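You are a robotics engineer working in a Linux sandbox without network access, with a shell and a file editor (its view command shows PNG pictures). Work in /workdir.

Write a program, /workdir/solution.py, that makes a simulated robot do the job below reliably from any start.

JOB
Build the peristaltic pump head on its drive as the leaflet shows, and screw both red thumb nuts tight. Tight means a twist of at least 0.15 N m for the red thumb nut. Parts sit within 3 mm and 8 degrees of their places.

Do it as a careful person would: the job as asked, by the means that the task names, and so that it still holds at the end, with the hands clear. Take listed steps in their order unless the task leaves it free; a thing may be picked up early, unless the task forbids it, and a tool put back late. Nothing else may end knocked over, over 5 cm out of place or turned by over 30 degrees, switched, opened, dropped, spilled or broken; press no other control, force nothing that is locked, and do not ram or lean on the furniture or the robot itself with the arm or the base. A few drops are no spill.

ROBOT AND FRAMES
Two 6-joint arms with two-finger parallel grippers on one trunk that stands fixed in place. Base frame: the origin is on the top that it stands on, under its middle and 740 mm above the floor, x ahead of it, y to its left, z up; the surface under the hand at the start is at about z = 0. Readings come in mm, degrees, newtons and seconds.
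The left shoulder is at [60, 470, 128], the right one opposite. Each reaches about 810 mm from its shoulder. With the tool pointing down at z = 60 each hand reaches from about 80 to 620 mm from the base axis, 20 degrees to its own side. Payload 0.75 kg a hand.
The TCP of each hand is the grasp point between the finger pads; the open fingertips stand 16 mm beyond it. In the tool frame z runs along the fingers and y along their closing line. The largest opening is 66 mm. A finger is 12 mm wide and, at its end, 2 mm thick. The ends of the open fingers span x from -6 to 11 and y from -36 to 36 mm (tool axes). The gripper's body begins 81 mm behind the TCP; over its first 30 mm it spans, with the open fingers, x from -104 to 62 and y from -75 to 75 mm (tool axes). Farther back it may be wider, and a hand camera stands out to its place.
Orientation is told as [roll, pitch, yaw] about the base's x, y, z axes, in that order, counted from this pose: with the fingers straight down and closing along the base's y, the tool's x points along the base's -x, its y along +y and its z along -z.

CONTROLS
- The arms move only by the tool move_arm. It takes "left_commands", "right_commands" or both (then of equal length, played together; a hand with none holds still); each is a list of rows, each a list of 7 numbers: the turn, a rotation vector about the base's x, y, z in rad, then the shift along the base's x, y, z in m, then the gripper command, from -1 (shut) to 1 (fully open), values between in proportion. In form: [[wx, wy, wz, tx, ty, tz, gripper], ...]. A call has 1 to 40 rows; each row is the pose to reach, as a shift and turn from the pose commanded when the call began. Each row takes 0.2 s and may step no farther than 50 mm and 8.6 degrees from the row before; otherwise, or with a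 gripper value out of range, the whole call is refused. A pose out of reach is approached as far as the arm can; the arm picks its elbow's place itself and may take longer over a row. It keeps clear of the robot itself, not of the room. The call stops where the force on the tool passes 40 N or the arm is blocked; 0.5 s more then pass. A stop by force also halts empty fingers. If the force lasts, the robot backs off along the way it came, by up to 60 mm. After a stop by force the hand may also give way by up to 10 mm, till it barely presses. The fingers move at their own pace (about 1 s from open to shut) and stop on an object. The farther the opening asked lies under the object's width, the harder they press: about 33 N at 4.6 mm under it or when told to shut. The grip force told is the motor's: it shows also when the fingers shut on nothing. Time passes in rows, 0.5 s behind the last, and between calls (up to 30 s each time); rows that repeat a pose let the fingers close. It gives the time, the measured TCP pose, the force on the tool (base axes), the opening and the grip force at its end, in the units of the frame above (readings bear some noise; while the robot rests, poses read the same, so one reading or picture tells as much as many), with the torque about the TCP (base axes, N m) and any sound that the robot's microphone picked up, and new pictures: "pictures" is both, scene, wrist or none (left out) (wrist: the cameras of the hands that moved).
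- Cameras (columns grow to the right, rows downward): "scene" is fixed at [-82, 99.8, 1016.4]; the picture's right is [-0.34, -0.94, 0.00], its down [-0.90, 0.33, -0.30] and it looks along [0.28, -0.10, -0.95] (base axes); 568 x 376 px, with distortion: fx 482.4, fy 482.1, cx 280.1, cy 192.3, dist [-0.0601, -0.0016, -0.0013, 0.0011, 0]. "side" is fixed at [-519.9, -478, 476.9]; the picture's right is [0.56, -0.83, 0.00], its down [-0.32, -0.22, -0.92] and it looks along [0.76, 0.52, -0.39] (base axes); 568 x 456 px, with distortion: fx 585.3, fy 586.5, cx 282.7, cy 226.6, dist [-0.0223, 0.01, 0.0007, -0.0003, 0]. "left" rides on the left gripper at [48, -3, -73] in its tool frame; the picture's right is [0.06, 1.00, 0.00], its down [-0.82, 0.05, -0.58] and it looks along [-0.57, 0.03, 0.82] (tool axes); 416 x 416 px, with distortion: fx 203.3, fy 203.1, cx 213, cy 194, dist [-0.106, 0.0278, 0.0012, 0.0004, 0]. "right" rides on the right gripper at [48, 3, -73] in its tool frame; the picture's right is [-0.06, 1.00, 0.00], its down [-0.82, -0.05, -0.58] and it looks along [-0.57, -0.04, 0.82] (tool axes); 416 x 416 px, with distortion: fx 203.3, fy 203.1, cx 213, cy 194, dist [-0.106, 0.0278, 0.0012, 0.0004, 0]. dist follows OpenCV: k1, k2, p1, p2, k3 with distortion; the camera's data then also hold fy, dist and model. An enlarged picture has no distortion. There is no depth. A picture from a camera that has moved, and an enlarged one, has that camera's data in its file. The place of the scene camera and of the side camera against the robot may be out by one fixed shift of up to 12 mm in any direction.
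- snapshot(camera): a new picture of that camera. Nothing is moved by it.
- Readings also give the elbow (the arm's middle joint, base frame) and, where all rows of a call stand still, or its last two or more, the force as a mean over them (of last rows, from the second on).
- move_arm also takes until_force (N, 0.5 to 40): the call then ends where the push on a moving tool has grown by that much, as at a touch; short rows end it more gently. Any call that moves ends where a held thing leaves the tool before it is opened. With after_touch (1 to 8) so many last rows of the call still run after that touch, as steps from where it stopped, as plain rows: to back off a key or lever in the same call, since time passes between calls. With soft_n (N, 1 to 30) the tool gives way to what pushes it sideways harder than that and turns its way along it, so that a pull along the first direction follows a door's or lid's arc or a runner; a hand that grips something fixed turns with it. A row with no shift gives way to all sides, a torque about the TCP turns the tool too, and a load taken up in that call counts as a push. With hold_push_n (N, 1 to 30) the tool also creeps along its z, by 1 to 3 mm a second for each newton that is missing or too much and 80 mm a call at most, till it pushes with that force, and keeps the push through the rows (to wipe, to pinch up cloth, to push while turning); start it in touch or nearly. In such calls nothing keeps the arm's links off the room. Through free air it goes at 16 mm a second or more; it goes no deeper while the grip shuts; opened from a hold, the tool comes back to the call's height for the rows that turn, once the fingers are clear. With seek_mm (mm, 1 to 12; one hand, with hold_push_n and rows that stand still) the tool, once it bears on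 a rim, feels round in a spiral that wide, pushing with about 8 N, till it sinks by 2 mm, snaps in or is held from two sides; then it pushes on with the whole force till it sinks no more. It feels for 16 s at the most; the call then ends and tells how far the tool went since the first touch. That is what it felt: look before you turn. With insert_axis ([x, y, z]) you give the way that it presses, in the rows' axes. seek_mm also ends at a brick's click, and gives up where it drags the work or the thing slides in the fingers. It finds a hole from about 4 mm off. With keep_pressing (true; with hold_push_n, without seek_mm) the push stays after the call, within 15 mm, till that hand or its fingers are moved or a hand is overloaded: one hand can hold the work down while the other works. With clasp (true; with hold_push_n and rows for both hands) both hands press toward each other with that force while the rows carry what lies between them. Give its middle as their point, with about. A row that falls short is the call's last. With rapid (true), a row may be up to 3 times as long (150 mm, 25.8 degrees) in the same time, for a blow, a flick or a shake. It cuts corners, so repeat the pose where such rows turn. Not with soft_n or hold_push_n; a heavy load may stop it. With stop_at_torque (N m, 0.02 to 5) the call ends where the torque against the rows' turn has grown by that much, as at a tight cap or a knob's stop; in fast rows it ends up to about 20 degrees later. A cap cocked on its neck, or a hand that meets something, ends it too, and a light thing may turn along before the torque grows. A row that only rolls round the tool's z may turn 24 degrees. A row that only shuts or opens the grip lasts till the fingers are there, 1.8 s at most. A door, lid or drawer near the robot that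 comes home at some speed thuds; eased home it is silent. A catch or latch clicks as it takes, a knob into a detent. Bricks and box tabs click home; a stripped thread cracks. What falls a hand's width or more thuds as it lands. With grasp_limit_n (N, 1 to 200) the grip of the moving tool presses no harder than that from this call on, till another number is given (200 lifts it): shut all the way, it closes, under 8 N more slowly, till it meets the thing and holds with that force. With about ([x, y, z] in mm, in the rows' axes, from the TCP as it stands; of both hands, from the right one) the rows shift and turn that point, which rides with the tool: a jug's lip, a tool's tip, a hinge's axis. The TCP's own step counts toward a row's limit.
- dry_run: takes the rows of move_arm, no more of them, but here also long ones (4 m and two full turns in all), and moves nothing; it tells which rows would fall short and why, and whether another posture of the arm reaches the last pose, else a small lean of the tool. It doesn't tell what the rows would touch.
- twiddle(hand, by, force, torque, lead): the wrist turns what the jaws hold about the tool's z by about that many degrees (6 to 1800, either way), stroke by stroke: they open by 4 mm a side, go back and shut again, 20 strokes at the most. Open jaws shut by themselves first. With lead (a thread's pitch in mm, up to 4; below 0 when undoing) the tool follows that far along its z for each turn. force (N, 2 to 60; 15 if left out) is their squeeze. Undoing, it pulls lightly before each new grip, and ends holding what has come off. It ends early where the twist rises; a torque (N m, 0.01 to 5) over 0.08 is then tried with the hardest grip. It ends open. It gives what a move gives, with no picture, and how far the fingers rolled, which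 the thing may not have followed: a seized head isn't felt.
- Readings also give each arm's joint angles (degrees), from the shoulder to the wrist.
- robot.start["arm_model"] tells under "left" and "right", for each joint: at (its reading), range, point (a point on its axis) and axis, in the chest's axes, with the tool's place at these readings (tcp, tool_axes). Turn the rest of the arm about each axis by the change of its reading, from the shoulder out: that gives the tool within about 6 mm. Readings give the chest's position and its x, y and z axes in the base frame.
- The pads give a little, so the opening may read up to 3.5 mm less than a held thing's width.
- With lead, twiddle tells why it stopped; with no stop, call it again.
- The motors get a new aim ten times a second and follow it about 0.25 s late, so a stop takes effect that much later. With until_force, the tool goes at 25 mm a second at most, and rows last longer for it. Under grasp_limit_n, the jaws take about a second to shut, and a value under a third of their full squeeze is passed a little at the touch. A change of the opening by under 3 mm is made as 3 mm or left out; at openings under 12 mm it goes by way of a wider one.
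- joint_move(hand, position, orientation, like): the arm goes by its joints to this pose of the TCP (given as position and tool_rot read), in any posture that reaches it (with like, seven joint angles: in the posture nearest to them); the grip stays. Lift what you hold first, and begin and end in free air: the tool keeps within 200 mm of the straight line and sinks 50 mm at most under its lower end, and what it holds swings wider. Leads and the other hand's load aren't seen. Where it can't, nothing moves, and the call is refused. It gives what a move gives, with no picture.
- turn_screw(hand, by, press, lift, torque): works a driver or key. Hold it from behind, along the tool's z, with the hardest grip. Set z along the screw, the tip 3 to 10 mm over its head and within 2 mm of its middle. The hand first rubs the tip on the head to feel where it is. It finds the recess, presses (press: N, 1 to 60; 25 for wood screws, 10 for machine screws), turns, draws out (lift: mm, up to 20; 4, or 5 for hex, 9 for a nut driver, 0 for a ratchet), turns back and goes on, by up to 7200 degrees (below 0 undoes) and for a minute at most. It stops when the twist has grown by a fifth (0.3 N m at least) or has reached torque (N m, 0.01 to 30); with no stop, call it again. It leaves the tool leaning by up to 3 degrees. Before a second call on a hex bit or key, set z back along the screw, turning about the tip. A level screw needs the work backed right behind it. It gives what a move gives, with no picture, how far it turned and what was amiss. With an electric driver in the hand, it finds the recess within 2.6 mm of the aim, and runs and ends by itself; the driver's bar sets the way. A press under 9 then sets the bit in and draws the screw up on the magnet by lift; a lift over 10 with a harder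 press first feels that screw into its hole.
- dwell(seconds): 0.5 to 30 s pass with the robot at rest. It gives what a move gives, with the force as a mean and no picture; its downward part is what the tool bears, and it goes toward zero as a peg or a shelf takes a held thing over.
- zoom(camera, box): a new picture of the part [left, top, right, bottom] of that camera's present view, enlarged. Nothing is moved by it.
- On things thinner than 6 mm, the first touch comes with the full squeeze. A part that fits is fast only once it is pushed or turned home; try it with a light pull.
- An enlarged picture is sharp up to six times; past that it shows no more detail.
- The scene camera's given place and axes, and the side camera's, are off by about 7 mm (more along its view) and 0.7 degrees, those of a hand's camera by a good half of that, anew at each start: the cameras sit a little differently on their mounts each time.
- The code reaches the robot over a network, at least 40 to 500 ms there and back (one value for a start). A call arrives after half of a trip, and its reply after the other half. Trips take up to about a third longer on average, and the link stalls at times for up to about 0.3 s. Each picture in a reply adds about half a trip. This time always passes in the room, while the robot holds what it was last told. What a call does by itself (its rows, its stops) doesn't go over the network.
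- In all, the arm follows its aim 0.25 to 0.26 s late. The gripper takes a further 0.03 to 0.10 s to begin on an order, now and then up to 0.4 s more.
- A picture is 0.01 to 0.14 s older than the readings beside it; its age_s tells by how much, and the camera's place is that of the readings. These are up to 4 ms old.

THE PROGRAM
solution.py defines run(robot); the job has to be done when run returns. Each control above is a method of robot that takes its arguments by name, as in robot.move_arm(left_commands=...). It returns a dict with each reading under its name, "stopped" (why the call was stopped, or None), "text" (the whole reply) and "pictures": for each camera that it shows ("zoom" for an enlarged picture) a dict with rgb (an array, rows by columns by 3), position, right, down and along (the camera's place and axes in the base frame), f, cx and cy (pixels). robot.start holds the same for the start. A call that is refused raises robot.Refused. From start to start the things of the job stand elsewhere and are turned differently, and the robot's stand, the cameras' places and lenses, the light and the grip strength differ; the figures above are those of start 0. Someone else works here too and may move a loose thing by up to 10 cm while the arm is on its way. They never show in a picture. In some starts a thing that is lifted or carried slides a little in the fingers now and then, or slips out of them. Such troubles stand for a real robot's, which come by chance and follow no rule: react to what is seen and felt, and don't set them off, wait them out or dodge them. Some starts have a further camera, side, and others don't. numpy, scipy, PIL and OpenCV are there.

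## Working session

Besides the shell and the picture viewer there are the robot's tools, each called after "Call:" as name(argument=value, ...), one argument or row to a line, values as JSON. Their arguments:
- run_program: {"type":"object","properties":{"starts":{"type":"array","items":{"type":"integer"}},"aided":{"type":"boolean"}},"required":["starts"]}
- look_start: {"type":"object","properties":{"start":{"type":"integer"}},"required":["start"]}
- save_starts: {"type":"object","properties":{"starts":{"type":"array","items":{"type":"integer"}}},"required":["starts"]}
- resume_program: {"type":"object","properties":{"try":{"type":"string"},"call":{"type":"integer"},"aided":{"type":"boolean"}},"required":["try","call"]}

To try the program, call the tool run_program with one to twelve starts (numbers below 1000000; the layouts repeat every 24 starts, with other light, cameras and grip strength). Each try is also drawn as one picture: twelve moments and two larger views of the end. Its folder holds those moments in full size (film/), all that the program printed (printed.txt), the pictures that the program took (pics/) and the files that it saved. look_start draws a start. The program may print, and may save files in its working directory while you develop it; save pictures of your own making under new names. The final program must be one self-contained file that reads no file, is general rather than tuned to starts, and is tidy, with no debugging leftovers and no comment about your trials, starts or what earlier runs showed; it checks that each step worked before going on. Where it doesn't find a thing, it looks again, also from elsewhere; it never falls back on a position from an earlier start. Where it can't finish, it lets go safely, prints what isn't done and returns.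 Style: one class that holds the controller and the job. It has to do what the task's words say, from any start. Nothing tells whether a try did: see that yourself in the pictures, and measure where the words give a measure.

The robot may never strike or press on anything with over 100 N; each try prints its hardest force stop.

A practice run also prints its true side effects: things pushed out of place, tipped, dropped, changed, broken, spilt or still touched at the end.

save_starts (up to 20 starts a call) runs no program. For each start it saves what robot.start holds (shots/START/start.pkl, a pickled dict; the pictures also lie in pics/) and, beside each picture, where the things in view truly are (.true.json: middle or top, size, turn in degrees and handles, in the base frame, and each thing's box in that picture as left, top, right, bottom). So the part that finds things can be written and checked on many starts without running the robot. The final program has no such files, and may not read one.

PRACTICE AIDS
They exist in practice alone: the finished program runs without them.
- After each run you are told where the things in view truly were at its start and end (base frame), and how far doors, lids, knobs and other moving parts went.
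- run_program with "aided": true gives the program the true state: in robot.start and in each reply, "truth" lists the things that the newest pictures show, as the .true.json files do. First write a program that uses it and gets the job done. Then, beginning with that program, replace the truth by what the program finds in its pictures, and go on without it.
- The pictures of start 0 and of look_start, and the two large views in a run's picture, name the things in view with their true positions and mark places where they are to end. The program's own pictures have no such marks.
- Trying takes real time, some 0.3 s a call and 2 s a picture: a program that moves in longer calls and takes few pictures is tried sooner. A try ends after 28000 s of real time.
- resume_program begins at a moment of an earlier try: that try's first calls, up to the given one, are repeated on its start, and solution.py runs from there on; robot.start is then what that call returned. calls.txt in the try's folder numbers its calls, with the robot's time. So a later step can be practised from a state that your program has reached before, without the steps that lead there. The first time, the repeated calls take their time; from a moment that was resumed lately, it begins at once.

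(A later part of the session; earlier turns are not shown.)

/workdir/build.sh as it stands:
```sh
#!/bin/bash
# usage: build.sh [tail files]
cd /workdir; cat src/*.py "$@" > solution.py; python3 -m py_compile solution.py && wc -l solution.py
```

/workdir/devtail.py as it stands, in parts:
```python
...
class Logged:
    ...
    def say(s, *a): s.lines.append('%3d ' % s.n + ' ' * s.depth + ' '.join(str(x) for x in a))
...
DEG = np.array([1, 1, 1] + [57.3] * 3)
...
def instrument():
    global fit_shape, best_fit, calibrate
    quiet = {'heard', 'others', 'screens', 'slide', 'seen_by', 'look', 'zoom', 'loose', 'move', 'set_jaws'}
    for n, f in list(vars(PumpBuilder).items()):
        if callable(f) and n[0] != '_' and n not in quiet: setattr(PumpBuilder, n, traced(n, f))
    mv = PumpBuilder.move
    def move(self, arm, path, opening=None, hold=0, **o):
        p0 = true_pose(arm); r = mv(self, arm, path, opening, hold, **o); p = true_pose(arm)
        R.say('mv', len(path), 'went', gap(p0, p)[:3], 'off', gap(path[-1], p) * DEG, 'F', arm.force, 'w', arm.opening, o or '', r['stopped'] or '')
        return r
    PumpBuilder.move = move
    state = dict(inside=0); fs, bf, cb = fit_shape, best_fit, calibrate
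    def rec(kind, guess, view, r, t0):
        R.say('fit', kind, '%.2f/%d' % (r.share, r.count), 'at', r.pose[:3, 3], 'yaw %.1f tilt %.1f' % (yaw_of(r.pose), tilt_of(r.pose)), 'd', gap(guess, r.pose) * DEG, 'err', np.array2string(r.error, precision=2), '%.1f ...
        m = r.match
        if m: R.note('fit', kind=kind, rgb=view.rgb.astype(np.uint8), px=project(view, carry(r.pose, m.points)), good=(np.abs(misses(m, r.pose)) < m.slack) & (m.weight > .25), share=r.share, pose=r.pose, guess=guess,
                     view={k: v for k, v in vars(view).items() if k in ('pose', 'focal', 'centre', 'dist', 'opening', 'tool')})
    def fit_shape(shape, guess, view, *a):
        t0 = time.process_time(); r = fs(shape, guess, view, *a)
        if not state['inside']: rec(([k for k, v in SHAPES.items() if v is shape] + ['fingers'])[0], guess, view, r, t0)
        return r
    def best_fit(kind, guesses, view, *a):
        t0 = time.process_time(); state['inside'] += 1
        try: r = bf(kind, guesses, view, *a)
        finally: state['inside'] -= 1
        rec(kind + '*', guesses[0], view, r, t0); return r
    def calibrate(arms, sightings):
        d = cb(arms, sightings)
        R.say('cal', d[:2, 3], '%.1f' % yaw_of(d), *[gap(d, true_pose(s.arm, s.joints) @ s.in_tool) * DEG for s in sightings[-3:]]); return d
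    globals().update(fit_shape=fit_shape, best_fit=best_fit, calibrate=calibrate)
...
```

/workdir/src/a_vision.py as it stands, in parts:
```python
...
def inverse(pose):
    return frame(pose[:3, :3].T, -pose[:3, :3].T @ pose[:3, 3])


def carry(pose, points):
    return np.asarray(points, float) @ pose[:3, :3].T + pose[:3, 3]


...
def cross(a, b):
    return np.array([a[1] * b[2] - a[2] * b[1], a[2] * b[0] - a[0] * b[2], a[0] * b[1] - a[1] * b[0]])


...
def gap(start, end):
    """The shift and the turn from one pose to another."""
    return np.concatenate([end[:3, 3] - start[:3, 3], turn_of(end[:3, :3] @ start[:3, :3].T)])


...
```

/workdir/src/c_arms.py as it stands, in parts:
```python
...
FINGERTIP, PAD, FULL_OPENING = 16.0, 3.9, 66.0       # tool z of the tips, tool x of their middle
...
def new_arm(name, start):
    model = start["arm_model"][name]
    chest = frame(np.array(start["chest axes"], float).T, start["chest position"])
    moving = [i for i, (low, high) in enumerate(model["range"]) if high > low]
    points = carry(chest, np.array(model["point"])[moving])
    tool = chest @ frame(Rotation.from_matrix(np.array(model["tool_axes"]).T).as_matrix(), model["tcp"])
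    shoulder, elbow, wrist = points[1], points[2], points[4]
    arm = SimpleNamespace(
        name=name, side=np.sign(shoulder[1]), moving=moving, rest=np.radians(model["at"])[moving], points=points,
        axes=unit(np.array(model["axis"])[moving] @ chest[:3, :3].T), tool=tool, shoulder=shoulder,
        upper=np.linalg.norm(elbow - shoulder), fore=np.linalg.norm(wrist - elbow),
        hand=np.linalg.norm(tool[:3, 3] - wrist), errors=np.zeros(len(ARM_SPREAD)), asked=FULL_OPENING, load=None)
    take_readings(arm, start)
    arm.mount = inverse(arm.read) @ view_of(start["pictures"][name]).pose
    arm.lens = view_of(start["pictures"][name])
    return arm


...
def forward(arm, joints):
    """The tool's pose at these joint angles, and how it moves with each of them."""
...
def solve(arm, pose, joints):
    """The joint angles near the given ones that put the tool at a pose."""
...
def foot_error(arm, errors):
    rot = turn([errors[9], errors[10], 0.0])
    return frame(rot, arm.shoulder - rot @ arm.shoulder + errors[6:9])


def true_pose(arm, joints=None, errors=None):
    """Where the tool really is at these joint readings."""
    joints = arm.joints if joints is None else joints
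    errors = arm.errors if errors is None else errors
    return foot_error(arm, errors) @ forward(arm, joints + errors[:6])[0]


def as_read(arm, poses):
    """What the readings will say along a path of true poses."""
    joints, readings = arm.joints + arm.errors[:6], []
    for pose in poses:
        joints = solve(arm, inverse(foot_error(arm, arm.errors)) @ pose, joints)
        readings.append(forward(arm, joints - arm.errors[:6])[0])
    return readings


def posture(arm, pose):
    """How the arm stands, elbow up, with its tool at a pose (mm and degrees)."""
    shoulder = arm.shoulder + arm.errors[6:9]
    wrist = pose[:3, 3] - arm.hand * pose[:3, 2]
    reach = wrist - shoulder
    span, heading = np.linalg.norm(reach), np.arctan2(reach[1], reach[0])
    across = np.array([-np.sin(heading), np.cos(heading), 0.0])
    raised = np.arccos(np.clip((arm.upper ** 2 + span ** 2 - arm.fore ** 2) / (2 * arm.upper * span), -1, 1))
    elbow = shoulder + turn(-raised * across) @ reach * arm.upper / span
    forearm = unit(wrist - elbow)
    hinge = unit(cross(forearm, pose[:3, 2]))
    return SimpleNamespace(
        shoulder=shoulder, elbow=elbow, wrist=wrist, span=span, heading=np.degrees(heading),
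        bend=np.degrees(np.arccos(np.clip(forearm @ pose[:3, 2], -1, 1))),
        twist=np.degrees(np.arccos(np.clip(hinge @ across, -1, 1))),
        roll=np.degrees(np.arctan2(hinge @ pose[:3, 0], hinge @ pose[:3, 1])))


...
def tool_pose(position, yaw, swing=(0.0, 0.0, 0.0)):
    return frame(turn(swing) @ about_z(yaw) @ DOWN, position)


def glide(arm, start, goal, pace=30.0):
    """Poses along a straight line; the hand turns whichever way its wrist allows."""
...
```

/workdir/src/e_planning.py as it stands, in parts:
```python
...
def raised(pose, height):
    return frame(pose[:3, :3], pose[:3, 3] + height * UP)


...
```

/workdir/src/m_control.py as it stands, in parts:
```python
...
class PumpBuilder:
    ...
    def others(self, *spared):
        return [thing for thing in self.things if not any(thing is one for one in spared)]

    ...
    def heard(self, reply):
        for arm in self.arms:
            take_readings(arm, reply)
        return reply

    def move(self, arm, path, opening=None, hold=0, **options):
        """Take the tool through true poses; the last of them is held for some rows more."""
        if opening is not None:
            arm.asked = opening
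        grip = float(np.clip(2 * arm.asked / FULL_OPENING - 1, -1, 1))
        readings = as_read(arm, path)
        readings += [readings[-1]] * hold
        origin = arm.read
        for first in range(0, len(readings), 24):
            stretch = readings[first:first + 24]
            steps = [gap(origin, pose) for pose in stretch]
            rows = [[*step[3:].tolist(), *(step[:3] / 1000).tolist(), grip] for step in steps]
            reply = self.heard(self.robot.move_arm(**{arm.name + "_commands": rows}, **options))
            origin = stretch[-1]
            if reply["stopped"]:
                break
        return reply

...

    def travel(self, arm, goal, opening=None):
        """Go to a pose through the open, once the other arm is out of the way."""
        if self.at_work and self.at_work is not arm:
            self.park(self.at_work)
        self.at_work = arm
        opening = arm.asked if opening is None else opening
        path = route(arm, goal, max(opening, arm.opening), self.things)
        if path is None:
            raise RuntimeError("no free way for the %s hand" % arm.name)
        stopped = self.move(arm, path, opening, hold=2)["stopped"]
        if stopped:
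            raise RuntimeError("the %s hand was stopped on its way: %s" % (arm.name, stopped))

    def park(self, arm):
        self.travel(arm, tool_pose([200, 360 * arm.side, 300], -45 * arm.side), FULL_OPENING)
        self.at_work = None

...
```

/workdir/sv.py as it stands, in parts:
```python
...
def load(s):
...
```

View /tmp/g.png

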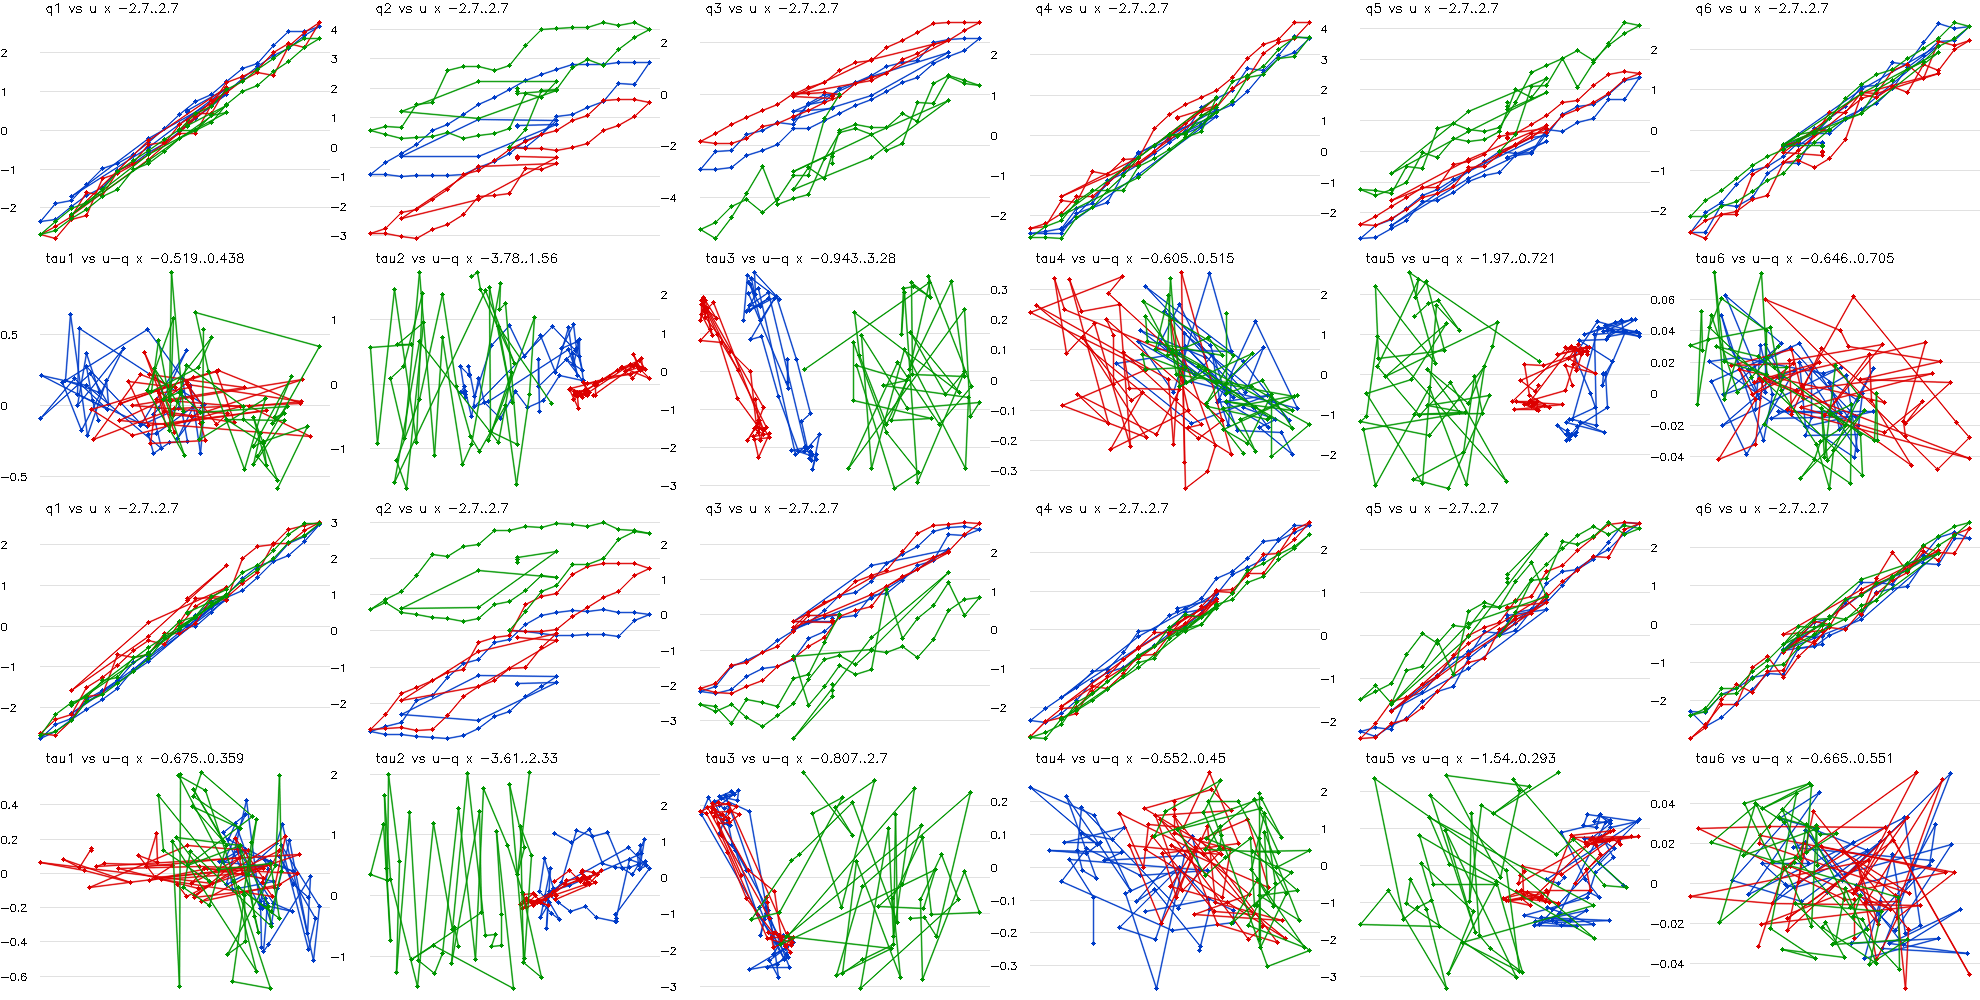

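```bash
cd /workdir && python3 - <<'EOF'
import pickle,numpy as np
f2=lambda v,w=6,p=2: ' '.join(f'{x:{w}.{p}f}' for x in v)
R=pickle.load(open('runs/009_start1/recs.pkl','rb'))
for r in R[:46]:
    print(f'{np.degrees(r[1][0]):5.2f} e',f2(np.degrees(r[1]-r[2]),5),'| q',f2(np.delete(r[4],2),6,1),'| tau',f2(r[3],5))
print(R[100][6]); print(R[100][4], R[60][4])
EOF
```

```text
 0.30 e -0.03  0.30 -0.28  0.25  0.37 -0.33 | q   60.6    8.0   84.9   -0.2   87.2   60.4 | tau -0.07  0.06  1.32 -0.09  1.07 -0.01
 0.60 e -0.02  0.18 -0.23  0.38  0.64 -0.30 | q   60.8    8.4   84.6    0.1   87.2   60.0 | tau -0.26  0.67  2.50 -0.13  1.36  0.03
 0.90 e -0.08 -0.12  0.26  0.31  0.19 -0.25 | q   61.2    9.0   83.9    0.4   88.0   59.7 | tau -0.26  0.56  1.87 -0.16  0.98 -0.00
 1.20 e -0.13  0.09 -0.12  0.44  0.55 -0.29 | q   61.6    9.2   83.8    0.6   88.0   59.3 | tau -0.34  0.93  2.60 -0.25  1.35 -0.03
 1.50 e -0.15  0.16 -0.11  0.40  0.57 -0.49 | q   61.8    9.3   83.6    1.0   88.2   59.3 | tau -0.21  0.55  2.00 -0.17  1.06  0.05
 1.80 e -0.12  0.26 -0.24  0.23  0.72 -0.45 | q   62.1    9.6   83.4    1.4   88.4   58.9 | tau -0.20  0.21  1.56 -0.17  0.93  0.03
 2.10 e  0.00 -0.04  0.09  0.18  0.41 -0.31 | q   62.3   10.1   82.8    1.7   88.9   58.5 | tau -0.01  0.38  1.90 -0.07  1.08 -0.00
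 2.40 e -0.05  0.26 -0.19  0.35  0.72 -0.36 | q   62.7   10.2   82.7    1.9   89.0   58.2 | tau -0.23  0.06  1.58 -0.16  1.01  0.02
 2.70 e  0.04 -0.16  0.21  0.29  0.31 -0.16 | q   62.9   10.8   82.1    2.2   89.6   57.8 | tau -0.00  0.14  1.96 -0.09  1.31  0.03
 2.40 e -0.15 -0.47  0.52 -0.07  0.09  0.15 | q   62.8   10.8   82.1    2.2   89.6   57.8 | tau  0.53 -0.25  0.31  0.23  0.47 -0.01
 2.10 e -0.44 -0.78  0.72  0.12  0.24 -0.25 | q   62.7   10.9   82.2    1.8   89.1   58.4 | tau  0.16 -0.37 -1.12  0.12 -0.49 -0.02
 1.80 e -0.38 -1.01  0.59  0.18  0.29  0.11 | q   62.4   10.8   82.5    1.4   88.8   58.4 | tau -0.18 -0.12 -1.30 -0.05 -0.83  0.01
 1.50 e -0.23 -1.29  0.69 -0.16  0.04  0.16 | q   62.0   10.8   82.8    1.4   88.7   58.6 | tau  0.40 -0.54 -2.03  0.16 -1.13 -0.04
 1.20 e -0.39 -1.60  0.73  0.10  0.01 -0.12 | q   61.8   10.8   83.0    0.9   88.5   59.2 | tau -0.00 -0.29 -1.97  0.07 -1.20  0.02
 0.90 e -0.36 -1.72  0.43 -0.01  0.38 -0.09 | q   61.5   10.7   83.6    0.7   87.8   59.5 | tau  0.37  0.09 -2.07  0.25 -1.47 -0.02
 0.60 e -0.31 -1.84  0.72 -0.10  0.15  0.24 | q   61.1   10.4   83.7    0.5   87.7   59.5 | tau  0.09 -0.51 -2.11  0.10 -1.22 -0.01
 0.30 e -0.43 -1.95  0.71  0.20  0.10 -0.22 | q   61.0   10.2   84.0   -0.1   87.4   60.2 | tau  0.18 -0.11 -2.27  0.10 -1.52 -0.01
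-0.00 e -0.41 -1.96  0.75  0.11  0.01  0.08 | q   60.7   10.0   84.3   -0.3   87.2   60.2 | tau  0.64 -0.16 -2.33  0.35 -1.52 -0.01
-0.30 e -0.36 -1.97  0.75 -0.03  0.04  0.03 | q   60.3    9.7   84.5   -0.5   86.9   60.6 | tau -0.21 -0.05 -2.18 -0.04 -1.50  0.01
-0.60 e -0.29 -2.04  0.82 -0.17  0.06  0.08 | q   59.9    9.5   84.7   -0.6   86.6   60.8 | tau  0.17 -0.13 -2.30  0.13 -1.52 -0.02
-0.90 e -0.28 -2.01  0.81  0.05  0.02  0.24 | q   59.6    9.1   85.1   -1.2   86.3   60.9 | tau  0.01 -0.12 -2.17  0.02 -1.40  0.02
-1.20 e -0.35 -1.96  0.76 -0.08  0.04  0.16 | q   59.4    8.7   85.5   -1.3   86.0   61.3 | tau  0.23 -0.22 -2.56  0.12 -1.65 -0.00
-1.50 e -0.52 -2.06  0.86  0.19 -0.07 -0.06 | q   59.2    8.6   85.6   -1.9   85.8   61.9 | tau -0.10  0.28 -1.64 -0.03 -1.28  0.02
-1.80 e -0.40 -1.88  0.63  0.02  0.06 -0.06 | q   58.8    8.1   86.1   -2.0   85.4   62.2 | tau  0.19  0.13 -2.10  0.11 -1.50 -0.02
-2.10 e -0.29 -1.89  0.65  0.21  0.11 -0.09 | q   58.5    7.8   86.4   -2.6   85.0   62.5 | tau -0.03  0.15 -2.01 -0.06 -1.45 -0.03
-2.40 e -0.51 -1.89  0.72 -0.01  0.01  0.18 | q   58.4    7.5   86.7   -2.6   84.8   62.6 | tau  0.21  0.27 -2.21  0.09 -1.66 -0.03
-2.70 e -0.36 -1.78  0.55 -0.26  0.12  0.12 | q   57.9    7.1   87.1   -2.6   84.5   62.9 | tau  0.14 -0.19 -2.09  0.06 -1.30 -0.02
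-2.40 e -0.10 -1.46  0.24  0.04  0.41 -0.12 | q   58.0    7.1   87.1   -2.6   84.5   62.9 | tau -0.31  0.59 -0.66 -0.14 -0.84  0.03
-2.10 e -0.13 -1.12 -0.02  0.34  0.39 -0.54 | q   58.2    7.0   87.1   -2.6   84.8   62.9 | tau -0.06  0.91  0.91 -0.05  0.02  0.01
-1.80 e -0.11 -0.83 -0.19  0.14  0.45 -0.37 | q   58.5    7.0   86.9   -2.1   85.0   62.4 | tau -0.02  0.43  0.84 -0.07  0.32 -0.04
-1.50 e -0.02 -0.53  0.19  0.30  0.14 -0.14 | q   58.8    7.0   86.3   -2.0   85.6   62.0 | tau  0.38  0.75  1.89  0.19  0.85  0.01
-1.20 e -0.17 -0.24 -0.02  0.46  0.40 -0.49 | q   59.2    7.0   86.2   -1.9   85.6   62.0 | tau -0.14  0.18  1.32 -0.09  0.86 -0.00
-0.90 e -0.05  0.01 -0.17  0.04  0.45 -0.20 | q   59.4    7.1   86.1   -1.1   85.8   61.4 | tau -0.03  0.88  2.27 -0.00  1.09  0.03
-0.60 e -0.03  0.10 -0.12  0.12  0.39 -0.48 | q   59.6    7.3   85.7   -0.9   86.3   61.4 | tau  0.10  0.31  2.03  0.09  1.21  0.06
-0.30 e  0.04  0.21 -0.17  0.15  0.49 -0.28 | q   59.9    7.5   85.4   -0.6   86.5   60.9 | tau  0.01  0.70  2.42 -0.07  1.29  0.00
-0.00 e  0.03  0.21 -0.21  0.19  0.68 -0.28 | q   60.2    7.8   85.3   -0.4   86.5   60.6 | tau -0.34  0.42  2.32 -0.15  1.36  0.03
 0.30 e -0.00  0.09 -0.03  0.20  0.42 -0.20 | q   60.5    8.2   84.7   -0.1   87.1   60.2 | tau  0.14  0.48  1.70  0.01  0.93  0.01
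 0.60 e -0.03  0.18 -0.19  0.33  0.68 -0.22 | q   60.8    8.4   84.6    0.1   87.1   59.9 | tau  0.19  0.14  1.71  0.11  1.08  0.01
 0.90 e -0.02  0.01  0.08  0.26  0.32 -0.49 | q   61.2    8.9   84.0    0.5   87.8   59.9 | tau  0.05  0.53  2.06 -0.04  1.16 -0.02
-0.60 e -0.38 -1.52  0.65 -0.14  0.07  0.08 | q   60.0    8.9   85.0   -0.6   86.6   60.8 | tau  0.54 -0.27 -1.96  0.31 -1.14  0.02
-2.10 e -0.39 -1.80  0.50  0.25  0.30 -0.00 | q   58.5    7.7   86.6   -2.5   84.8   62.4 | tau  0.08 -0.34 -2.19  0.06 -1.28  0.01
-0.60 e -0.15 -0.29 -0.07  0.36  0.28 -0.41 | q   59.8    7.7   85.7   -1.2   86.3   61.3 | tau -0.15  0.90  2.17 -0.06  1.00  0.02
 0.90 e -0.18  0.14 -0.21  0.43  0.58 -0.55 | q   61.3    8.7   84.3    0.3   87.5   59.9 | tau -0.13  0.52  2.04 -0.14  1.07  0.02
 0.15 e -0.36 -0.57  0.39  0.01  0.36  0.15 | q   60.7    8.8   84.4   -0.1   87.1   60.0 | tau  0.27 -0.04 -0.46  0.15 -0.28 -0.04
 0.15 e -0.34 -0.56  0.38  0.01  0.37  0.17 | q   60.7    8.8   84.4   -0.1   87.1   60.0 | tau  0.04  0.39  0.32  0.03  0.02 -0.02
 0.15 e -0.32 -0.55  0.37  0.01  0.37  0.19 | q   60.7    8.8   84.4   -0.1   87.1   60.0 | tau -0.11 -0.43 -0.30 -0.01 -0.00 -0.00
]
right_elbow: [140.8, -223.0, 289.8]
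right joints allow a turn about the tool's z of: [130.0, -210.0]
chest position: [0.1, 0.0, 128.0]
chest axes: [[1.0, 0.0, 0.0], [0.0, 1.0, 0.0], [0.0, 0.0, 1.0]]
[ 71.8  46.8   0.   25.3   2.1 110.9  37. ] [ 77.7 -35.1   0.  138.7   1.5  77.4  16. ]
```

```bash
cd /workdir && head -70 runs/008_start1/calls.txt | tail -14 | cut -c1-150; cat > solution.py <<'EOF'
def run(robot):
    g=-0.15
    for rows in ([[0,0,0,0,0,-0.004,g]], [[-0.016,-0.005,-0.005,0,0,-0.004,g]], [[0,0,0,0,0,-0.025,g]],[[0,0,0,0,0,0,g]]):
        print(robot.dry_run(right_commands=rows)['text'][-300:])
    for rows in ([[0,0,0,0,0,0,g]],[[0,0,0,0,0,-0.004,g]],[[0,0,0,0,0,-0.004,g]],[[0,0,0,0,0,-0.004,g]],[[-0.016,0,0,0,0,0,g]],[[-0.016,0,0,0,0,0,g]],[[0,0,0,0,0,0.008,g]],[[0,0,0,0,0,0.008,g]],[[0,0,0,0,0,0.008,g]]):
        r=robot.move_arm(right_commands=rows*2); print(r['right_position'],r['right_tool_rot'],r['right_joint angles'],r['text'].split('stops so far')[-1][24:])
EOF
```

```text
57 106.2 s zoom
58 113.1 s move_arm
59 113.4 s zoom
60 115.4 s move_arm
61 116.4 s move_arm
62 117.4 s move_arm
63 118.4 s move_arm
64 119.6 s move_arm
65 120.8 s move_arm
66 122.0 s move_arm
67 123.5 s move_arm
68 124.7 s move_arm
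69 125.9 s move_arm
70 127.3 s move_arm
```

Call:
resume_program(
  try="008_start1",
  call=60,
)

```text
start 1: the program ran to its end; ended at 126 s after 13 calls; force stops 1, the hardest at 45 N; side effects: none; picture: runs/010_start1/film.png
truly, at the start (base frame, mm): pump drive middle [247.0, -5.0, 58.0], turned 26.0 degrees; rotor middle [215.0, -365.0, 16.0], turned -124.0 degrees; rotor plate middle [202.0, -268.0, 22.0], turned -90.0 degrees; roller middle [90.0, -323.0, 10.0], turned 140.0 degrees; roller middle [283.0, -145.0, 10.0], turned -154.0 degrees; roller middle [116.0, -174.0, 10.0], turned -144.0 degrees; roller middle [94.0, 42.0, 10.0], turned 89.0 degrees; tube cassette middle [259.0, 295.0, 13.0], turned 41.0 degrees; red thumb nut middle [181.0, 175.0, 7.0], turned 104.0 degrees; red thumb nut middle [28.0, 210.0, 7.0], turned -43.0 degrees; pump head leaflet middle [505.0, 72.0, 133.0], turned -90.0 degrees; rotor rest middle [201.0, -224.0, 9.0], turned -90.0 degrees
truly, at the end (base frame, mm): pump drive middle [247.0, -5.0, 58.0], turned 26.0 degrees; rotor middle [252.0, -18.0, 85.0], turned -64.0 degrees; rotor plate middle [202.0, -268.0, 22.0], turned -90.0 degrees; roller middle [90.0, -323.0, 10.0], turned 140.0 degrees; roller middle [283.0, -145.0, 10.0], turned -154.0 degrees; roller middle [116.0, -174.0, 10.0], turned -144.0 degrees; roller middle [94.0, 42.0, 10.0], turned 89.0 degrees; tube cassette middle [259.0, 295.0, 13.0], turned 41.0 degrees; red thumb nut middle [181.0, 175.0, 7.0], turned 104.0 degrees; red thumb nut middle [28.0, 210.0, 7.0], turned -43.0 degrees; rotor rest middle [201.0, -224.0, 9.0], turned -90.0 degrees
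right hand would fall short: row 1 (row 1: the arm would meet the robot's body; short by 4.0 mm and 0.0 degrees; no clear posture reaches the last pose from here; it does with the tool turned by [-13.0, -7.0, 0.0] degrees about the base axes)
right hand would fall short: row 1 (row 1: the arm would meet the robot's body; short by 4.0 mm and 1.0 degrees; no clear posture reaches the last pose from here; it does with the tool turned by [-13.0, -7.0, 0.0] degrees about the base axes)
right hand would fall short: row 1 (row 1: the arm would meet the robot's body; short by 25.0 mm and 0.0 degrees; no clear posture reaches the last pose from here; it does with the tool turned by [-13.0, -7.0, 0.0] degrees about the base axes)
every row is in reach
[87.0, -320.6, 45.8] [-0.6, -0.9, 119.7] [79.5, -29.8, 0.0, 154.9, 0.2, 53.8, -40.3] 
[87.0, -320.8, 45.7] [-0.6, -0.9, 119.7] [79.5, -29.8, 0.0, 154.9, 0.2, 53.8, -40.3] 
[87.1, -320.9, 45.6] [-0.5, -0.9, 119.7] [79.5, -29.8, 0.0, 154.9, 0.2, 53.8, -40.3] 
[87.1, -321.0, 45.5] [-0.5, -0.9, 119.7] [79.5, -29.8, 0.0, 155.0, 0.2, 53.8, -40.3] 
[86.3, -323.7, 42.7] [0.1, 0.5, 119.7] [80.2, -28.8, 0.0, 155.0, -0.4, 54.3, -39.4] 
[86.3, -323.7, 42.8] [0.4, 0.9, 119.7] [80.2, -28.3, 0.0, 154.6, -0.4, 54.6, -39.4] 
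[85.9, -325.2, 47.8] [1.0, 1.7, 119.7] [80.2, -28.6, 0.0, 153.7, -0.4, 56.9, -39.4] 
[86.0, -325.0, 56.3] [1.1, 1.7, 119.7] [80.2, -30.0, 0.0, 152.6, -0.3, 59.4, -39.4] 
[85.9, -325.1, 64.1] [1.1, 1.7, 119.7] [80.2, -31.2, 0.0, 151.6, -0.3, 61.6, -39.4]
```

```bash
cd /workdir && python3 - <<'EOF'
import pickle,numpy as np
f2=lambda v,w=6,p=2: ' '.join(f'{x:{w}.{p}f}' for x in v)
for run in ('009_start1','009_start6'):
  R=pickle.load(open(f'runs/{run}/recs.pkl','rb'))
  for n in ('mid','fold','ext'):
    S=[r for r in R if r[0]==n]; e=np.degrees([r[1]-r[2] for r in S])
    up=np.vstack([e[6:9],e[35:39]]); dn=e[19:27]
    print(run,n,'half',f2((up.mean(0)-dn.mean(0))/2),'sd up',f2(up.std(0)),'sd dn',f2(dn.std(0)),S[0][4])
R=pickle.load(open('runs/009_start1/recs.pkl','rb'))
for r in R[92:122]:
    print(f'{np.degrees(r[1][0]):5.2f} e',f2(np.degrees(r[1]-r[2]),5),'| q',f2(np.delete(r[4],2),6,1),'| tau',f2(r[3],5))
EOF
```

```text
009_start1 mid half   0.19   1.01  -0.38   0.13   0.23  -0.18 sd up   0.03   0.14   0.16   0.06   0.17   0.10 sd dn   0.09   0.09   0.10   0.15   0.06   0.12 [60.6  8.   0.  84.9 -0.2 87.2 60.4]
009_start1 fold half  -0.02   0.56  -0.41   0.12   0.21  -0.21 sd up   0.11   0.16   0.06   0.07   0.05   0.13 sd dn   0.15   0.10   0.07   0.18   0.12   0.28 [ 76.8 -35.8   0.  139.7   0.8  76.4  16.8]
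009_start1 ext half   0.17   1.03   0.06   0.17   0.01  -0.27 sd up   0.07   0.26   0.47   0.17   0.31   0.14 sd dn   0.07   0.31   0.55   0.12   0.38   0.10 [ 69.4  43.4   0.   29.7  -0.2 107.3  39.1]
009_start6 mid half   0.08   1.00  -0.32   0.19   0.14  -0.29 sd up   0.08   0.06   0.09   0.13   0.04   0.10 sd dn   0.06   0.13   0.15   0.10   0.17   0.16 [60.3  9.5  0.  84.6  0.4 87.1 59.8]
009_start6 fold half   0.13   0.58  -0.39   0.04   0.22  -0.05 sd up   0.11   0.12   0.08   0.10   0.13   0.20 sd dn   0.12   0.16   0.10   0.11   0.12   0.15 [ 77.  -35.9   0.  139.9   0.8  76.3  16.7]
009_start6 ext half   0.10   1.36  -0.61   0.07   0.36  -0.19 sd up   0.06   0.31   0.76   0.07   0.48   0.10 sd dn   0.12   0.16   0.32   0.09   0.22   0.09 [ 69.4  44.2   0.   28.   -0.3 108.1  39.1]
 0.30 e  0.29 -0.31  0.64  0.25 -0.25 -0.22 | q   69.4   43.4   29.7   -0.2  107.3   39.1 | tau -0.58 -0.30  0.05 -0.24  0.31  0.03
 0.60 e  0.40 -1.33  2.53  0.10 -1.50 -0.35 | q   69.6   44.7   27.4    0.2  108.9   38.9 | tau -0.15  0.90  2.33 -0.09  2.55  0.01
 0.90 e  0.24 -1.06  2.23  0.34 -1.25 -0.42 | q   70.1   44.8   27.4    0.3  109.0   38.7 | tau -0.25 -0.29  0.03 -0.13  0.27  0.00
 1.20 e  0.21 -1.49  2.86  0.35 -1.82 -0.54 | q   70.4   45.5   26.5    0.6  109.9   38.6 | tau -0.29  1.50  2.36 -0.12  2.20  0.05
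 1.50 e  0.34 -1.48  3.05  0.07 -1.80 -0.61 | q   70.6   45.5   26.4    1.2  109.9   38.3 | tau  0.21 -0.74 -0.15  0.04  0.38 -0.01
 1.80 e  0.28 -0.97  2.26  0.30 -1.16 -0.59 | q   70.9   45.6   26.5    1.3  109.8   38.0 | tau -0.09 -0.95 -0.08 -0.09  0.60  0.05
 2.10 e  0.32 -1.20  2.26  0.18 -1.33 -0.59 | q   71.2   46.0   26.4    1.6  110.2   37.7 | tau -0.06  1.26  2.32 -0.07  2.32  0.03
 2.40 e  0.28 -1.31  2.54  0.44 -1.43 -0.65 | q   71.6   46.6   25.5    1.7  110.7   37.4 | tau -0.13  1.16  1.94 -0.10  1.92  0.03
 2.70 e  0.33 -1.29  2.51  0.28 -1.41 -0.56 | q   71.8   46.8   25.3    2.1  110.9   37.0 | tau -0.01  1.56  2.47 -0.02  2.36  0.03
 2.40 e  0.03 -1.84  3.15 -0.02 -1.81 -0.26 | q   71.8   46.9   25.3    2.1  110.8   37.0 | tau -0.05 -0.95 -0.39  0.02  0.19  0.04
 2.10 e -0.04 -2.02  2.67 -0.03 -1.39 -0.20 | q   71.5   46.9   25.9    1.9  110.3   37.3 | tau  0.08 -1.25 -1.40  0.09 -1.02  0.00
 1.80 e -0.05 -2.41  2.03  0.10 -1.10 -0.04 | q   71.3   46.9   27.0    1.4  109.6   37.5 | tau  0.03  0.73  0.24  0.04 -0.21 -0.03
 1.50 e -0.08 -2.55  1.29  0.02 -0.56  0.03 | q   71.0   46.8   27.7    1.3  108.9   37.7 | tau -0.18 -1.12 -2.54 -0.01 -2.67 -0.06
 1.20 e -0.06 -2.84  3.05 -0.15 -1.81  0.05 | q   70.7   46.8   26.3    1.1  109.8   37.9 | tau  0.61  1.73  1.61  0.26  0.93 -0.04
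 0.90 e -0.15 -3.12  3.14  0.21 -1.90  0.17 | q   70.5   46.8   26.6    0.5  109.6   38.2 | tau  0.10 -0.85 -1.20  0.08 -1.05 -0.00
 0.60 e -0.03 -3.40  3.28  0.10 -1.97  0.06 | q   70.1   46.7   26.7    0.2  109.4   38.6 | tau -0.36  0.09 -0.81 -0.08 -1.19  0.02
 0.30 e -0.13 -3.15  2.19  0.29 -1.30  0.00 | q   69.8   46.1   28.3   -0.2  108.2   38.9 | tau  0.26  0.27 -0.98  0.09 -1.54 -0.04
-0.00 e -0.03 -2.77  1.49 -0.01 -0.78 -0.01 | q   69.5   45.5   29.1   -0.2  107.6   39.2 | tau -0.04  1.41  0.93 -0.02  0.19 -0.01
-0.30 e -0.07 -2.89  1.65 -0.04 -0.95  0.02 | q   69.2   45.5   29.0   -0.6  107.6   39.4 | tau  0.94 -0.91 -2.54  0.34 -2.75 -0.04
-0.60 e -0.08 -3.32  2.15 -0.05 -1.30  0.19 | q   68.9   45.4   29.1   -0.9  107.5   39.6 | tau  0.04  1.47  0.57  0.08 -0.35 -0.01
-0.90 e -0.11 -3.63  3.06  0.11 -1.82 -0.11 | q   68.7   45.4   28.7   -1.3  107.5   40.2 | tau  0.45 -0.92 -2.53  0.14 -2.78 -0.05
-1.20 e -0.14 -3.78  3.12  0.16 -1.93 -0.04 | q   68.3   45.3   28.8   -1.6  107.5   40.4 | tau  0.10  0.57 -0.69  0.08 -1.37 -0.04
-1.50 e  0.02 -3.00  1.83 -0.13 -0.96 -0.02 | q   67.9   44.2   30.4   -1.7  106.1   40.7 | tau  0.27  0.62 -0.37  0.13 -0.95 -0.03
-1.80 e  0.07 -3.26  2.17 -0.14 -1.32  0.10 | q   67.6   44.1   30.4   -1.9  106.1   40.9 | tau  0.48  0.62 -0.24  0.21 -0.77 -0.02
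-2.10 e -0.10 -2.75  1.41  0.02 -0.72  0.03 | q   67.4   43.4   31.3   -2.4  105.4   41.3 | tau  0.04  0.96  0.16  0.04 -0.53 -0.01
-2.40 e -0.04 -3.08  1.99 -0.14 -1.12  0.13 | q   67.1   43.4   31.1   -2.5  105.5   41.5 | tau  0.10 -1.62 -3.05  0.04 -2.84 -0.01
-2.70 e -0.02 -3.28  2.35 -0.15 -1.46  0.13 | q   66.7   43.2   31.1   -2.8  105.4   41.8 | tau  0.28 -1.20 -2.66  0.09 -2.63 -0.06
-2.40 e  0.17 -2.83  1.87  0.14 -0.98 -0.29 | q   66.9   43.2   31.1   -2.8  105.4   41.9 | tau -0.01 -0.25 -1.60 -0.01 -1.95 -0.02
-2.10 e  0.18 -2.40  1.37  0.45 -0.87 -0.18 | q   67.1   43.2   31.1   -2.8  105.7   41.5 | tau -0.10  1.40  0.74 -0.05 -0.07  0.02
-1.80 e  0.24 -2.14  1.38  0.24 -0.80 -0.24 | q   67.4   43.1   30.9   -2.3  105.9   41.2 | tau -0.20 -0.03 -0.77 -0.13 -0.98  0.02
```

```bash
cd /workdir && python3 - <<'EOF'
import re
p='src/c_arms.py'; s=open(p).read()
old=s[s.index('def as_read('):s.index('def posture(')]
new='''def joints_along(arm, poses):
    """What the joints will read along a path of true poses."""
    joints, stations = arm.joints + arm.errors[:6], []
    for pose in poses:
        joints = solve(arm, inverse(foot_error(arm, arm.errors)) @ pose, joints)
        stations.append(joints - arm.errors[:6])
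    return stations


def play(arm, joints):
    """How far each joint's command has to run ahead before the joint follows; the shoulder's grows with its load."""
    wrist = carry(forward(arm, joints)[0], [0, 0, -arm.hand])
    return np.radians([0.12, 0.25 + 0.0017 * np.hypot(*(wrist - arm.shoulder)[:2]), 0.38, 0.12, 0.2, 0.18])


def commands(arm, stations):
    """The commanded poses that take the joints through stations, after the present one, and the last lead."""
    lead, last, poses = arm.lead, arm.joints, [forward(arm, arm.joints + arm.lead)[0]]
    for joints in stations:
        before, limit = last + lead, play(arm, joints)
        lead, last = np.clip(lead + 8 * (joints - last), -limit, limit), joints
        step = gap(poses[-1], forward(arm, last + lead)[0])
        count = 1 + int(max(np.linalg.norm(step[:3]) / 44, np.linalg.norm(step[3:]) / 0.135))
        poses += [forward(arm, aim)[0] for aim in np.linspace(before, last + lead, count + 1)[1:]]
    return poses, lead


def rows_of(poses, opening):
    """The rows that lead from the first of some commanded poses through the others."""
    grip = float(np.clip(2 * opening / FULL_OPENING - 1, -1, 1))
    return [[*step[3:].tolist(), *(step[:3] / 1000).tolist(), grip] for step in (gap(poses[0], pose) for pose in poses[1:])]


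def trimmed(arm, miss, point):
    """Joint readings that take up a small miss at a point of the tool, sparing the joints that stick most."""
    pose, slope = forward(arm, arm.joints + arm.errors[:6])
    slope[:3] += np.cross(slope[3:].T, pose[:3, :3] @ point).T
    weights = 1 / np.array([0.25, 0.25, 1.0, 0.01, 0.01, 0.007])
    slope, stiffness = slope * weights[:, None], np.diag(np.radians([2, 0.5, 1, 2, 2, 2]) ** -2.0)
    return arm.joints + np.linalg.solve(slope.T @ slope + stiffness, slope.T @ (miss * weights))


'''
s=s.replace(old,new)
s=s.replace("asked=FULL_OPENING, load=None)","asked=FULL_OPENING, load=None,\n        lead=np.zeros(6))")
open(p,'w').write(s)
p='src/m_control.py'; s=open(p).read()
old=s[s.index('    def move(self'):s.index('    def travel(self')]
new='''    def steer(self, arm, stations, opening=None, hold=1, **options):
        """Take the joints through stations, the last of which is held for some rows more; tell why it stopped."""
        if opening is not None:
            arm.asked = opening
        poses, lead = commands(arm, stations)
        poses += poses[-1:] * hold
        start, stopped = arm.joints, None
        while len(poses) > 1 and not stopped:
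            rows, poses = rows_of(poses[:25], arm.asked), poses[24:]
            stopped = self.heard(self.robot.move_arm(**{arm.name + "_commands": rows}, **options))["stopped"]
        limit = play(arm, arm.joints)
        if stopped:
            lead = np.zeros(6)
        elif np.abs(arm.joints - start).max() < 0.05:
            lead = lead + stations[-1] - arm.joints
        arm.lead = np.clip(lead, -limit, limit)
        return stopped

    def move(self, arm, path, opening=None, **options):
        return self.steer(arm, joints_along(arm, path), opening, **options)

    def slide(self, arm, goal, pace=10.0, **options):
        return self.move(arm, glide(arm, true_pose(arm), goal, pace), **options)

    def set_jaws(self, arm, opening):
        self.steer(arm, [arm.joints], opening)

    def settle(self, arm, goal, slack=0.7, point=(0.0, 0.0, FINGERTIP)):
        """Edge up to a pose till a point of the tool is within slack (mm) of its place, sideways."""
        for _ in range(8):
            now = true_pose(arm)
            miss = np.concatenate([carry(goal, point) - carry(now, point), gap(now, goal)[3:]])
            if np.hypot(*miss[:2]) < slack and abs(miss[2]) < 1.5 and np.linalg.norm(miss[3:]) < 0.025 * slack:
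                return True
            if np.linalg.norm(miss[:3]) > 5 or np.linalg.norm(miss[3:]) > 0.04:
                self.slide(arm, goal)
            else:
                self.steer(arm, [trimmed(arm, miss, point)])
        return False

'''
s=s.replace(old,new).replace('stopped = self.move(arm, path, opening, hold=2)["stopped"]','stopped = self.move(arm, path, opening, hold=2)')
open(p,'w').write(s)
p='devtail.py'; s=open(p).read()
old=s[s.index('    mv = PumpBuilder.move'):s.index('    state = dict(inside')]
new='''    mv = PumpBuilder.steer
    def steer(self, arm, st, opening=None, hold=1, **o):
        p0 = true_pose(arm); r = mv(self, arm, st, opening, hold, **o); p = true_pose(arm)
        R.say('mv', len(st), 'went', gap(p0, p)[:3], 'off', gap(true_pose(arm, st[-1]), p) * DEG, 'F', arm.force, 'w', arm.opening, *o.values(), (r or '')[13:70])
        return r
    PumpBuilder.steer = steer
'''
s=s.replace(old,new).replace("'move', 'set_jaws'}","'move', 'steer', 'set_jaws'}")
open(p,'w').write(s)
EOF
cat > t_fric.py <<'EOF'
def dev(B):
    arm = B.arms[0]; B.park(B.arms[1]); rng = np.random.default_rng(1); out = []
    for name, pos, yaw in (('mid', (260, -120, 200), 0), ('fold', (120, -280, 170), 60), ('ext', (250, 10, 200), 30)):
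        for i in range(5):
            g = tool_pose(np.array(pos) + rng.normal(size=3) * [10, 10, 3], yaw + rng.normal() * 10)
            B.slide(arm, raised(g, 45), 25); e0 = gap(raised(g, 45), true_pose(arm)) * DEG
            B.slide(arm, raised(g, 22)); e1 = gap(raised(g, 22), true_pose(arm)) * DEG; n = R.n
            ok = B.settle(arm, raised(g, 22)); n = R.n - n
            B.slide(arm, raised(g, 14), 4., until_force=15); e2 = gap(raised(g, 14), true_pose(arm)) * DEG
            B.slide(arm, g, 4., until_force=15); e3 = gap(g, true_pose(arm)) * DEG
            B.slide(arm, raised(g, 25)); e4 = gap(raised(g, 25), true_pose(arm)) * DEG
            out.append(f'{name} {e0[:3]} {e1[:3]} settle {n} {ok} {e2[:5]} {e3[:5]} up {e4[:3]}')
    open('out.txt', 'w').write('\n'.join(out) + '\n')
EOF
./build.sh devtail.py t_fric.py
```

```text
1464 solution.py
```

Call:
run_program(
  starts=[1],
)

```text
start 1: the program ran to its end; ended at 160 s after 103 calls; force stops 0; side effects: none; picture: runs/011_start1/film.png
truly, at the start (base frame, mm): pump drive middle [247.0, -5.0, 58.0], turned 26.0 degrees; rotor middle [215.0, -365.0, 16.0], turned -124.0 degrees; rotor plate middle [202.0, -268.0, 22.0], turned -90.0 degrees; roller middle [90.0, -323.0, 10.0], turned 140.0 degrees; roller middle [283.0, -145.0, 10.0], turned -154.0 degrees; roller middle [116.0, -174.0, 10.0], turned -144.0 degrees; roller middle [94.0, 42.0, 10.0], turned 89.0 degrees; tube cassette middle [259.0, 295.0, 13.0], turned 41.0 degrees; red thumb nut middle [181.0, 175.0, 7.0], turned 104.0 degrees; red thumb nut middle [28.0, 210.0, 7.0], turned -43.0 degrees; pump head leaflet middle [505.0, 72.0, 133.0], turned -90.0 degrees; rotor rest middle [201.0, -224.0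, 9.0], turned -90.0 degrees
truly, at the end (base frame, mm): pump drive middle [247.0, -5.0, 58.0], turned 26.0 degrees; rotor middle [215.0, -365.0, 16.0], turned -124.0 degrees; rotor plate middle [202.0, -268.0, 22.0], turned -90.0 degrees; roller middle [90.0, -323.0, 10.0], turned 140.0 degrees; roller middle [283.0, -145.0, 10.0], turned -154.0 degrees; roller middle [116.0, -174.0, 10.0], turned -144.0 degrees; roller middle [94.0, 42.0, 10.0], turned 89.0 degrees; tube cassette middle [259.0, 295.0, 13.0], turned 41.0 degrees; red thumb nut middle [181.0, 175.0, 7.0], turned 104.0 degrees; red thumb nut middle [28.0, 210.0, 7.0], turned -43.0 degrees; pump head leaflet middle [505.0, 72.0, 133.0], turned -90.0 degrees; rotor rest middle [201.0, -224.0, 9.0], turned -90.0 degrees
```

```bash
cd /workdir; cat runs/011_start1/out.txt
```

```text
mid [ 0.5  0.1 -4.1] [-0.7  0.4  0.2] settle 1 True [0.  0.1 1.5 0.1 0.1] [-0.4 -0.5 -2.6  0.1  0.1] up [0.5 0.3 1.7]
mid [-0.1  1.  -0.7] [ 0.  -0.8  1.1] settle 2 True [-0.3  0.3 -1.7  0.3  0. ] [-0.5 -1.6 -1.6 -0.2 -0. ] up [-0.8 -1.  -1.2]
mid [0.5 0.1 0.8] [-0.2  0.7 -0.7] settle 1 True [ 0.7 -1.1  1.8 -0.1 -0.1] [-0.5 -0.8 -2.1  0.   0. ] up [0.6 0.9 0.3]
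mid [1.3 0.5 0.7] [-0.6  0.2  1.3] settle 7 True [1.1 0.1 0.9 0.3 0. ] [ 0.6 -1.8  0.3 -0.   0.1] up [ 0.5 -0.3 -0.6]
mid [-0.3  1.   0.4] [-0.4 -0.6  0.1] settle 0 True [-0.1  0.3 -1.   0.   0.1] [-0.3 -0.2 -0.7  0.   0.1] up [0.8 0.  0.1]
fold [-1.4 -1.1  5.8] [ 1.2 -0.2 -0.5] settle 2 True [-0.4  0.2  0.2 -0.2  0.1] [ 0.8  0.2 -0.4 -0.2  0.1] up [ 0.4 -0.1  0.1]
fold [-1.6  0.7  0.3] [-0.1 -0.2 -0.5] settle 0 True [ 0.6  0.1  0.7 -0.1  0.2] [ 0.1 -1.1 -0.9 -0.1  0.2] up [-0.2  1.  -0.3]
fold [ 0.4 -0.7 -0.3] [-0.3  0.3 -0.6] settle 0 True [-0.3 -0.7  0.8 -0.   0.1] [ 0.2  0.2 -0.2 -0.   0.1] up [0.8 0.7 0.6]
fold [-0.5  0.5 -0.8] [-0.  -1.  -0.2] settle 1 True [-0.1 -0.   0.1 -0.1  0. ] [ 0.3  0.8 -0.3 -0.1  0. ] up [-0.2 -0.5  0.1]
fold [0.1 0.3 0.8] [-0.1 -0.   0.2] settle 0 True [ 0.   0.4 -0.2 -0.1 -0. ] [-0.6 -0.3 -0.5 -0.1 -0. ] up [ 0.5  0.1 -0.9]
ext [ -0.1   2.2 -11.1] [ 0.2  0.  -0.5] settle 0 True [ 0.9 -0.4  0.1  0.1 -0.2] [-1.2 -0.2  0.1  0.1 -0.2] up [ 1.3  0.3 -0.6]
ext [-0.  -0.9 -0.8] [ 0.8  2.4 -0.5] settle 8 False [ 0.4  0.1  5.1  0.2 -0.1] [ 1.2  1.1  0.9 -0.6  0.2] up [-2.4 -0.8 -0.8]
ext [-1.3 -2.3 42.5] [-0.9 -2.8 -1. ] settle 5 True [-0.4 -0.3 -1.  -0.4  0.2] [-0.  -0.4 11.  -0.1 -0. ] up [-0.2  1.8 -7.4]
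ext [ 1.2 -0.3 -0.6] [0.1 0.3 1.1] settle 0 True [-0.8  0.   0.4  0.1  0.1] [ 0.5 -0.7  0.6  0.  -0.1] up [-0.6 -0.2 -0.5]
ext [-0.4 -0.2 -1.2] [ 0.6  0.  -0.1] settle 0 True [-0.   0.2  0.2  0.1  0. ] [-0.2 -0.4  0.3 -0.1  0. ] up [ 0.1 -0.1 -0.1]
```

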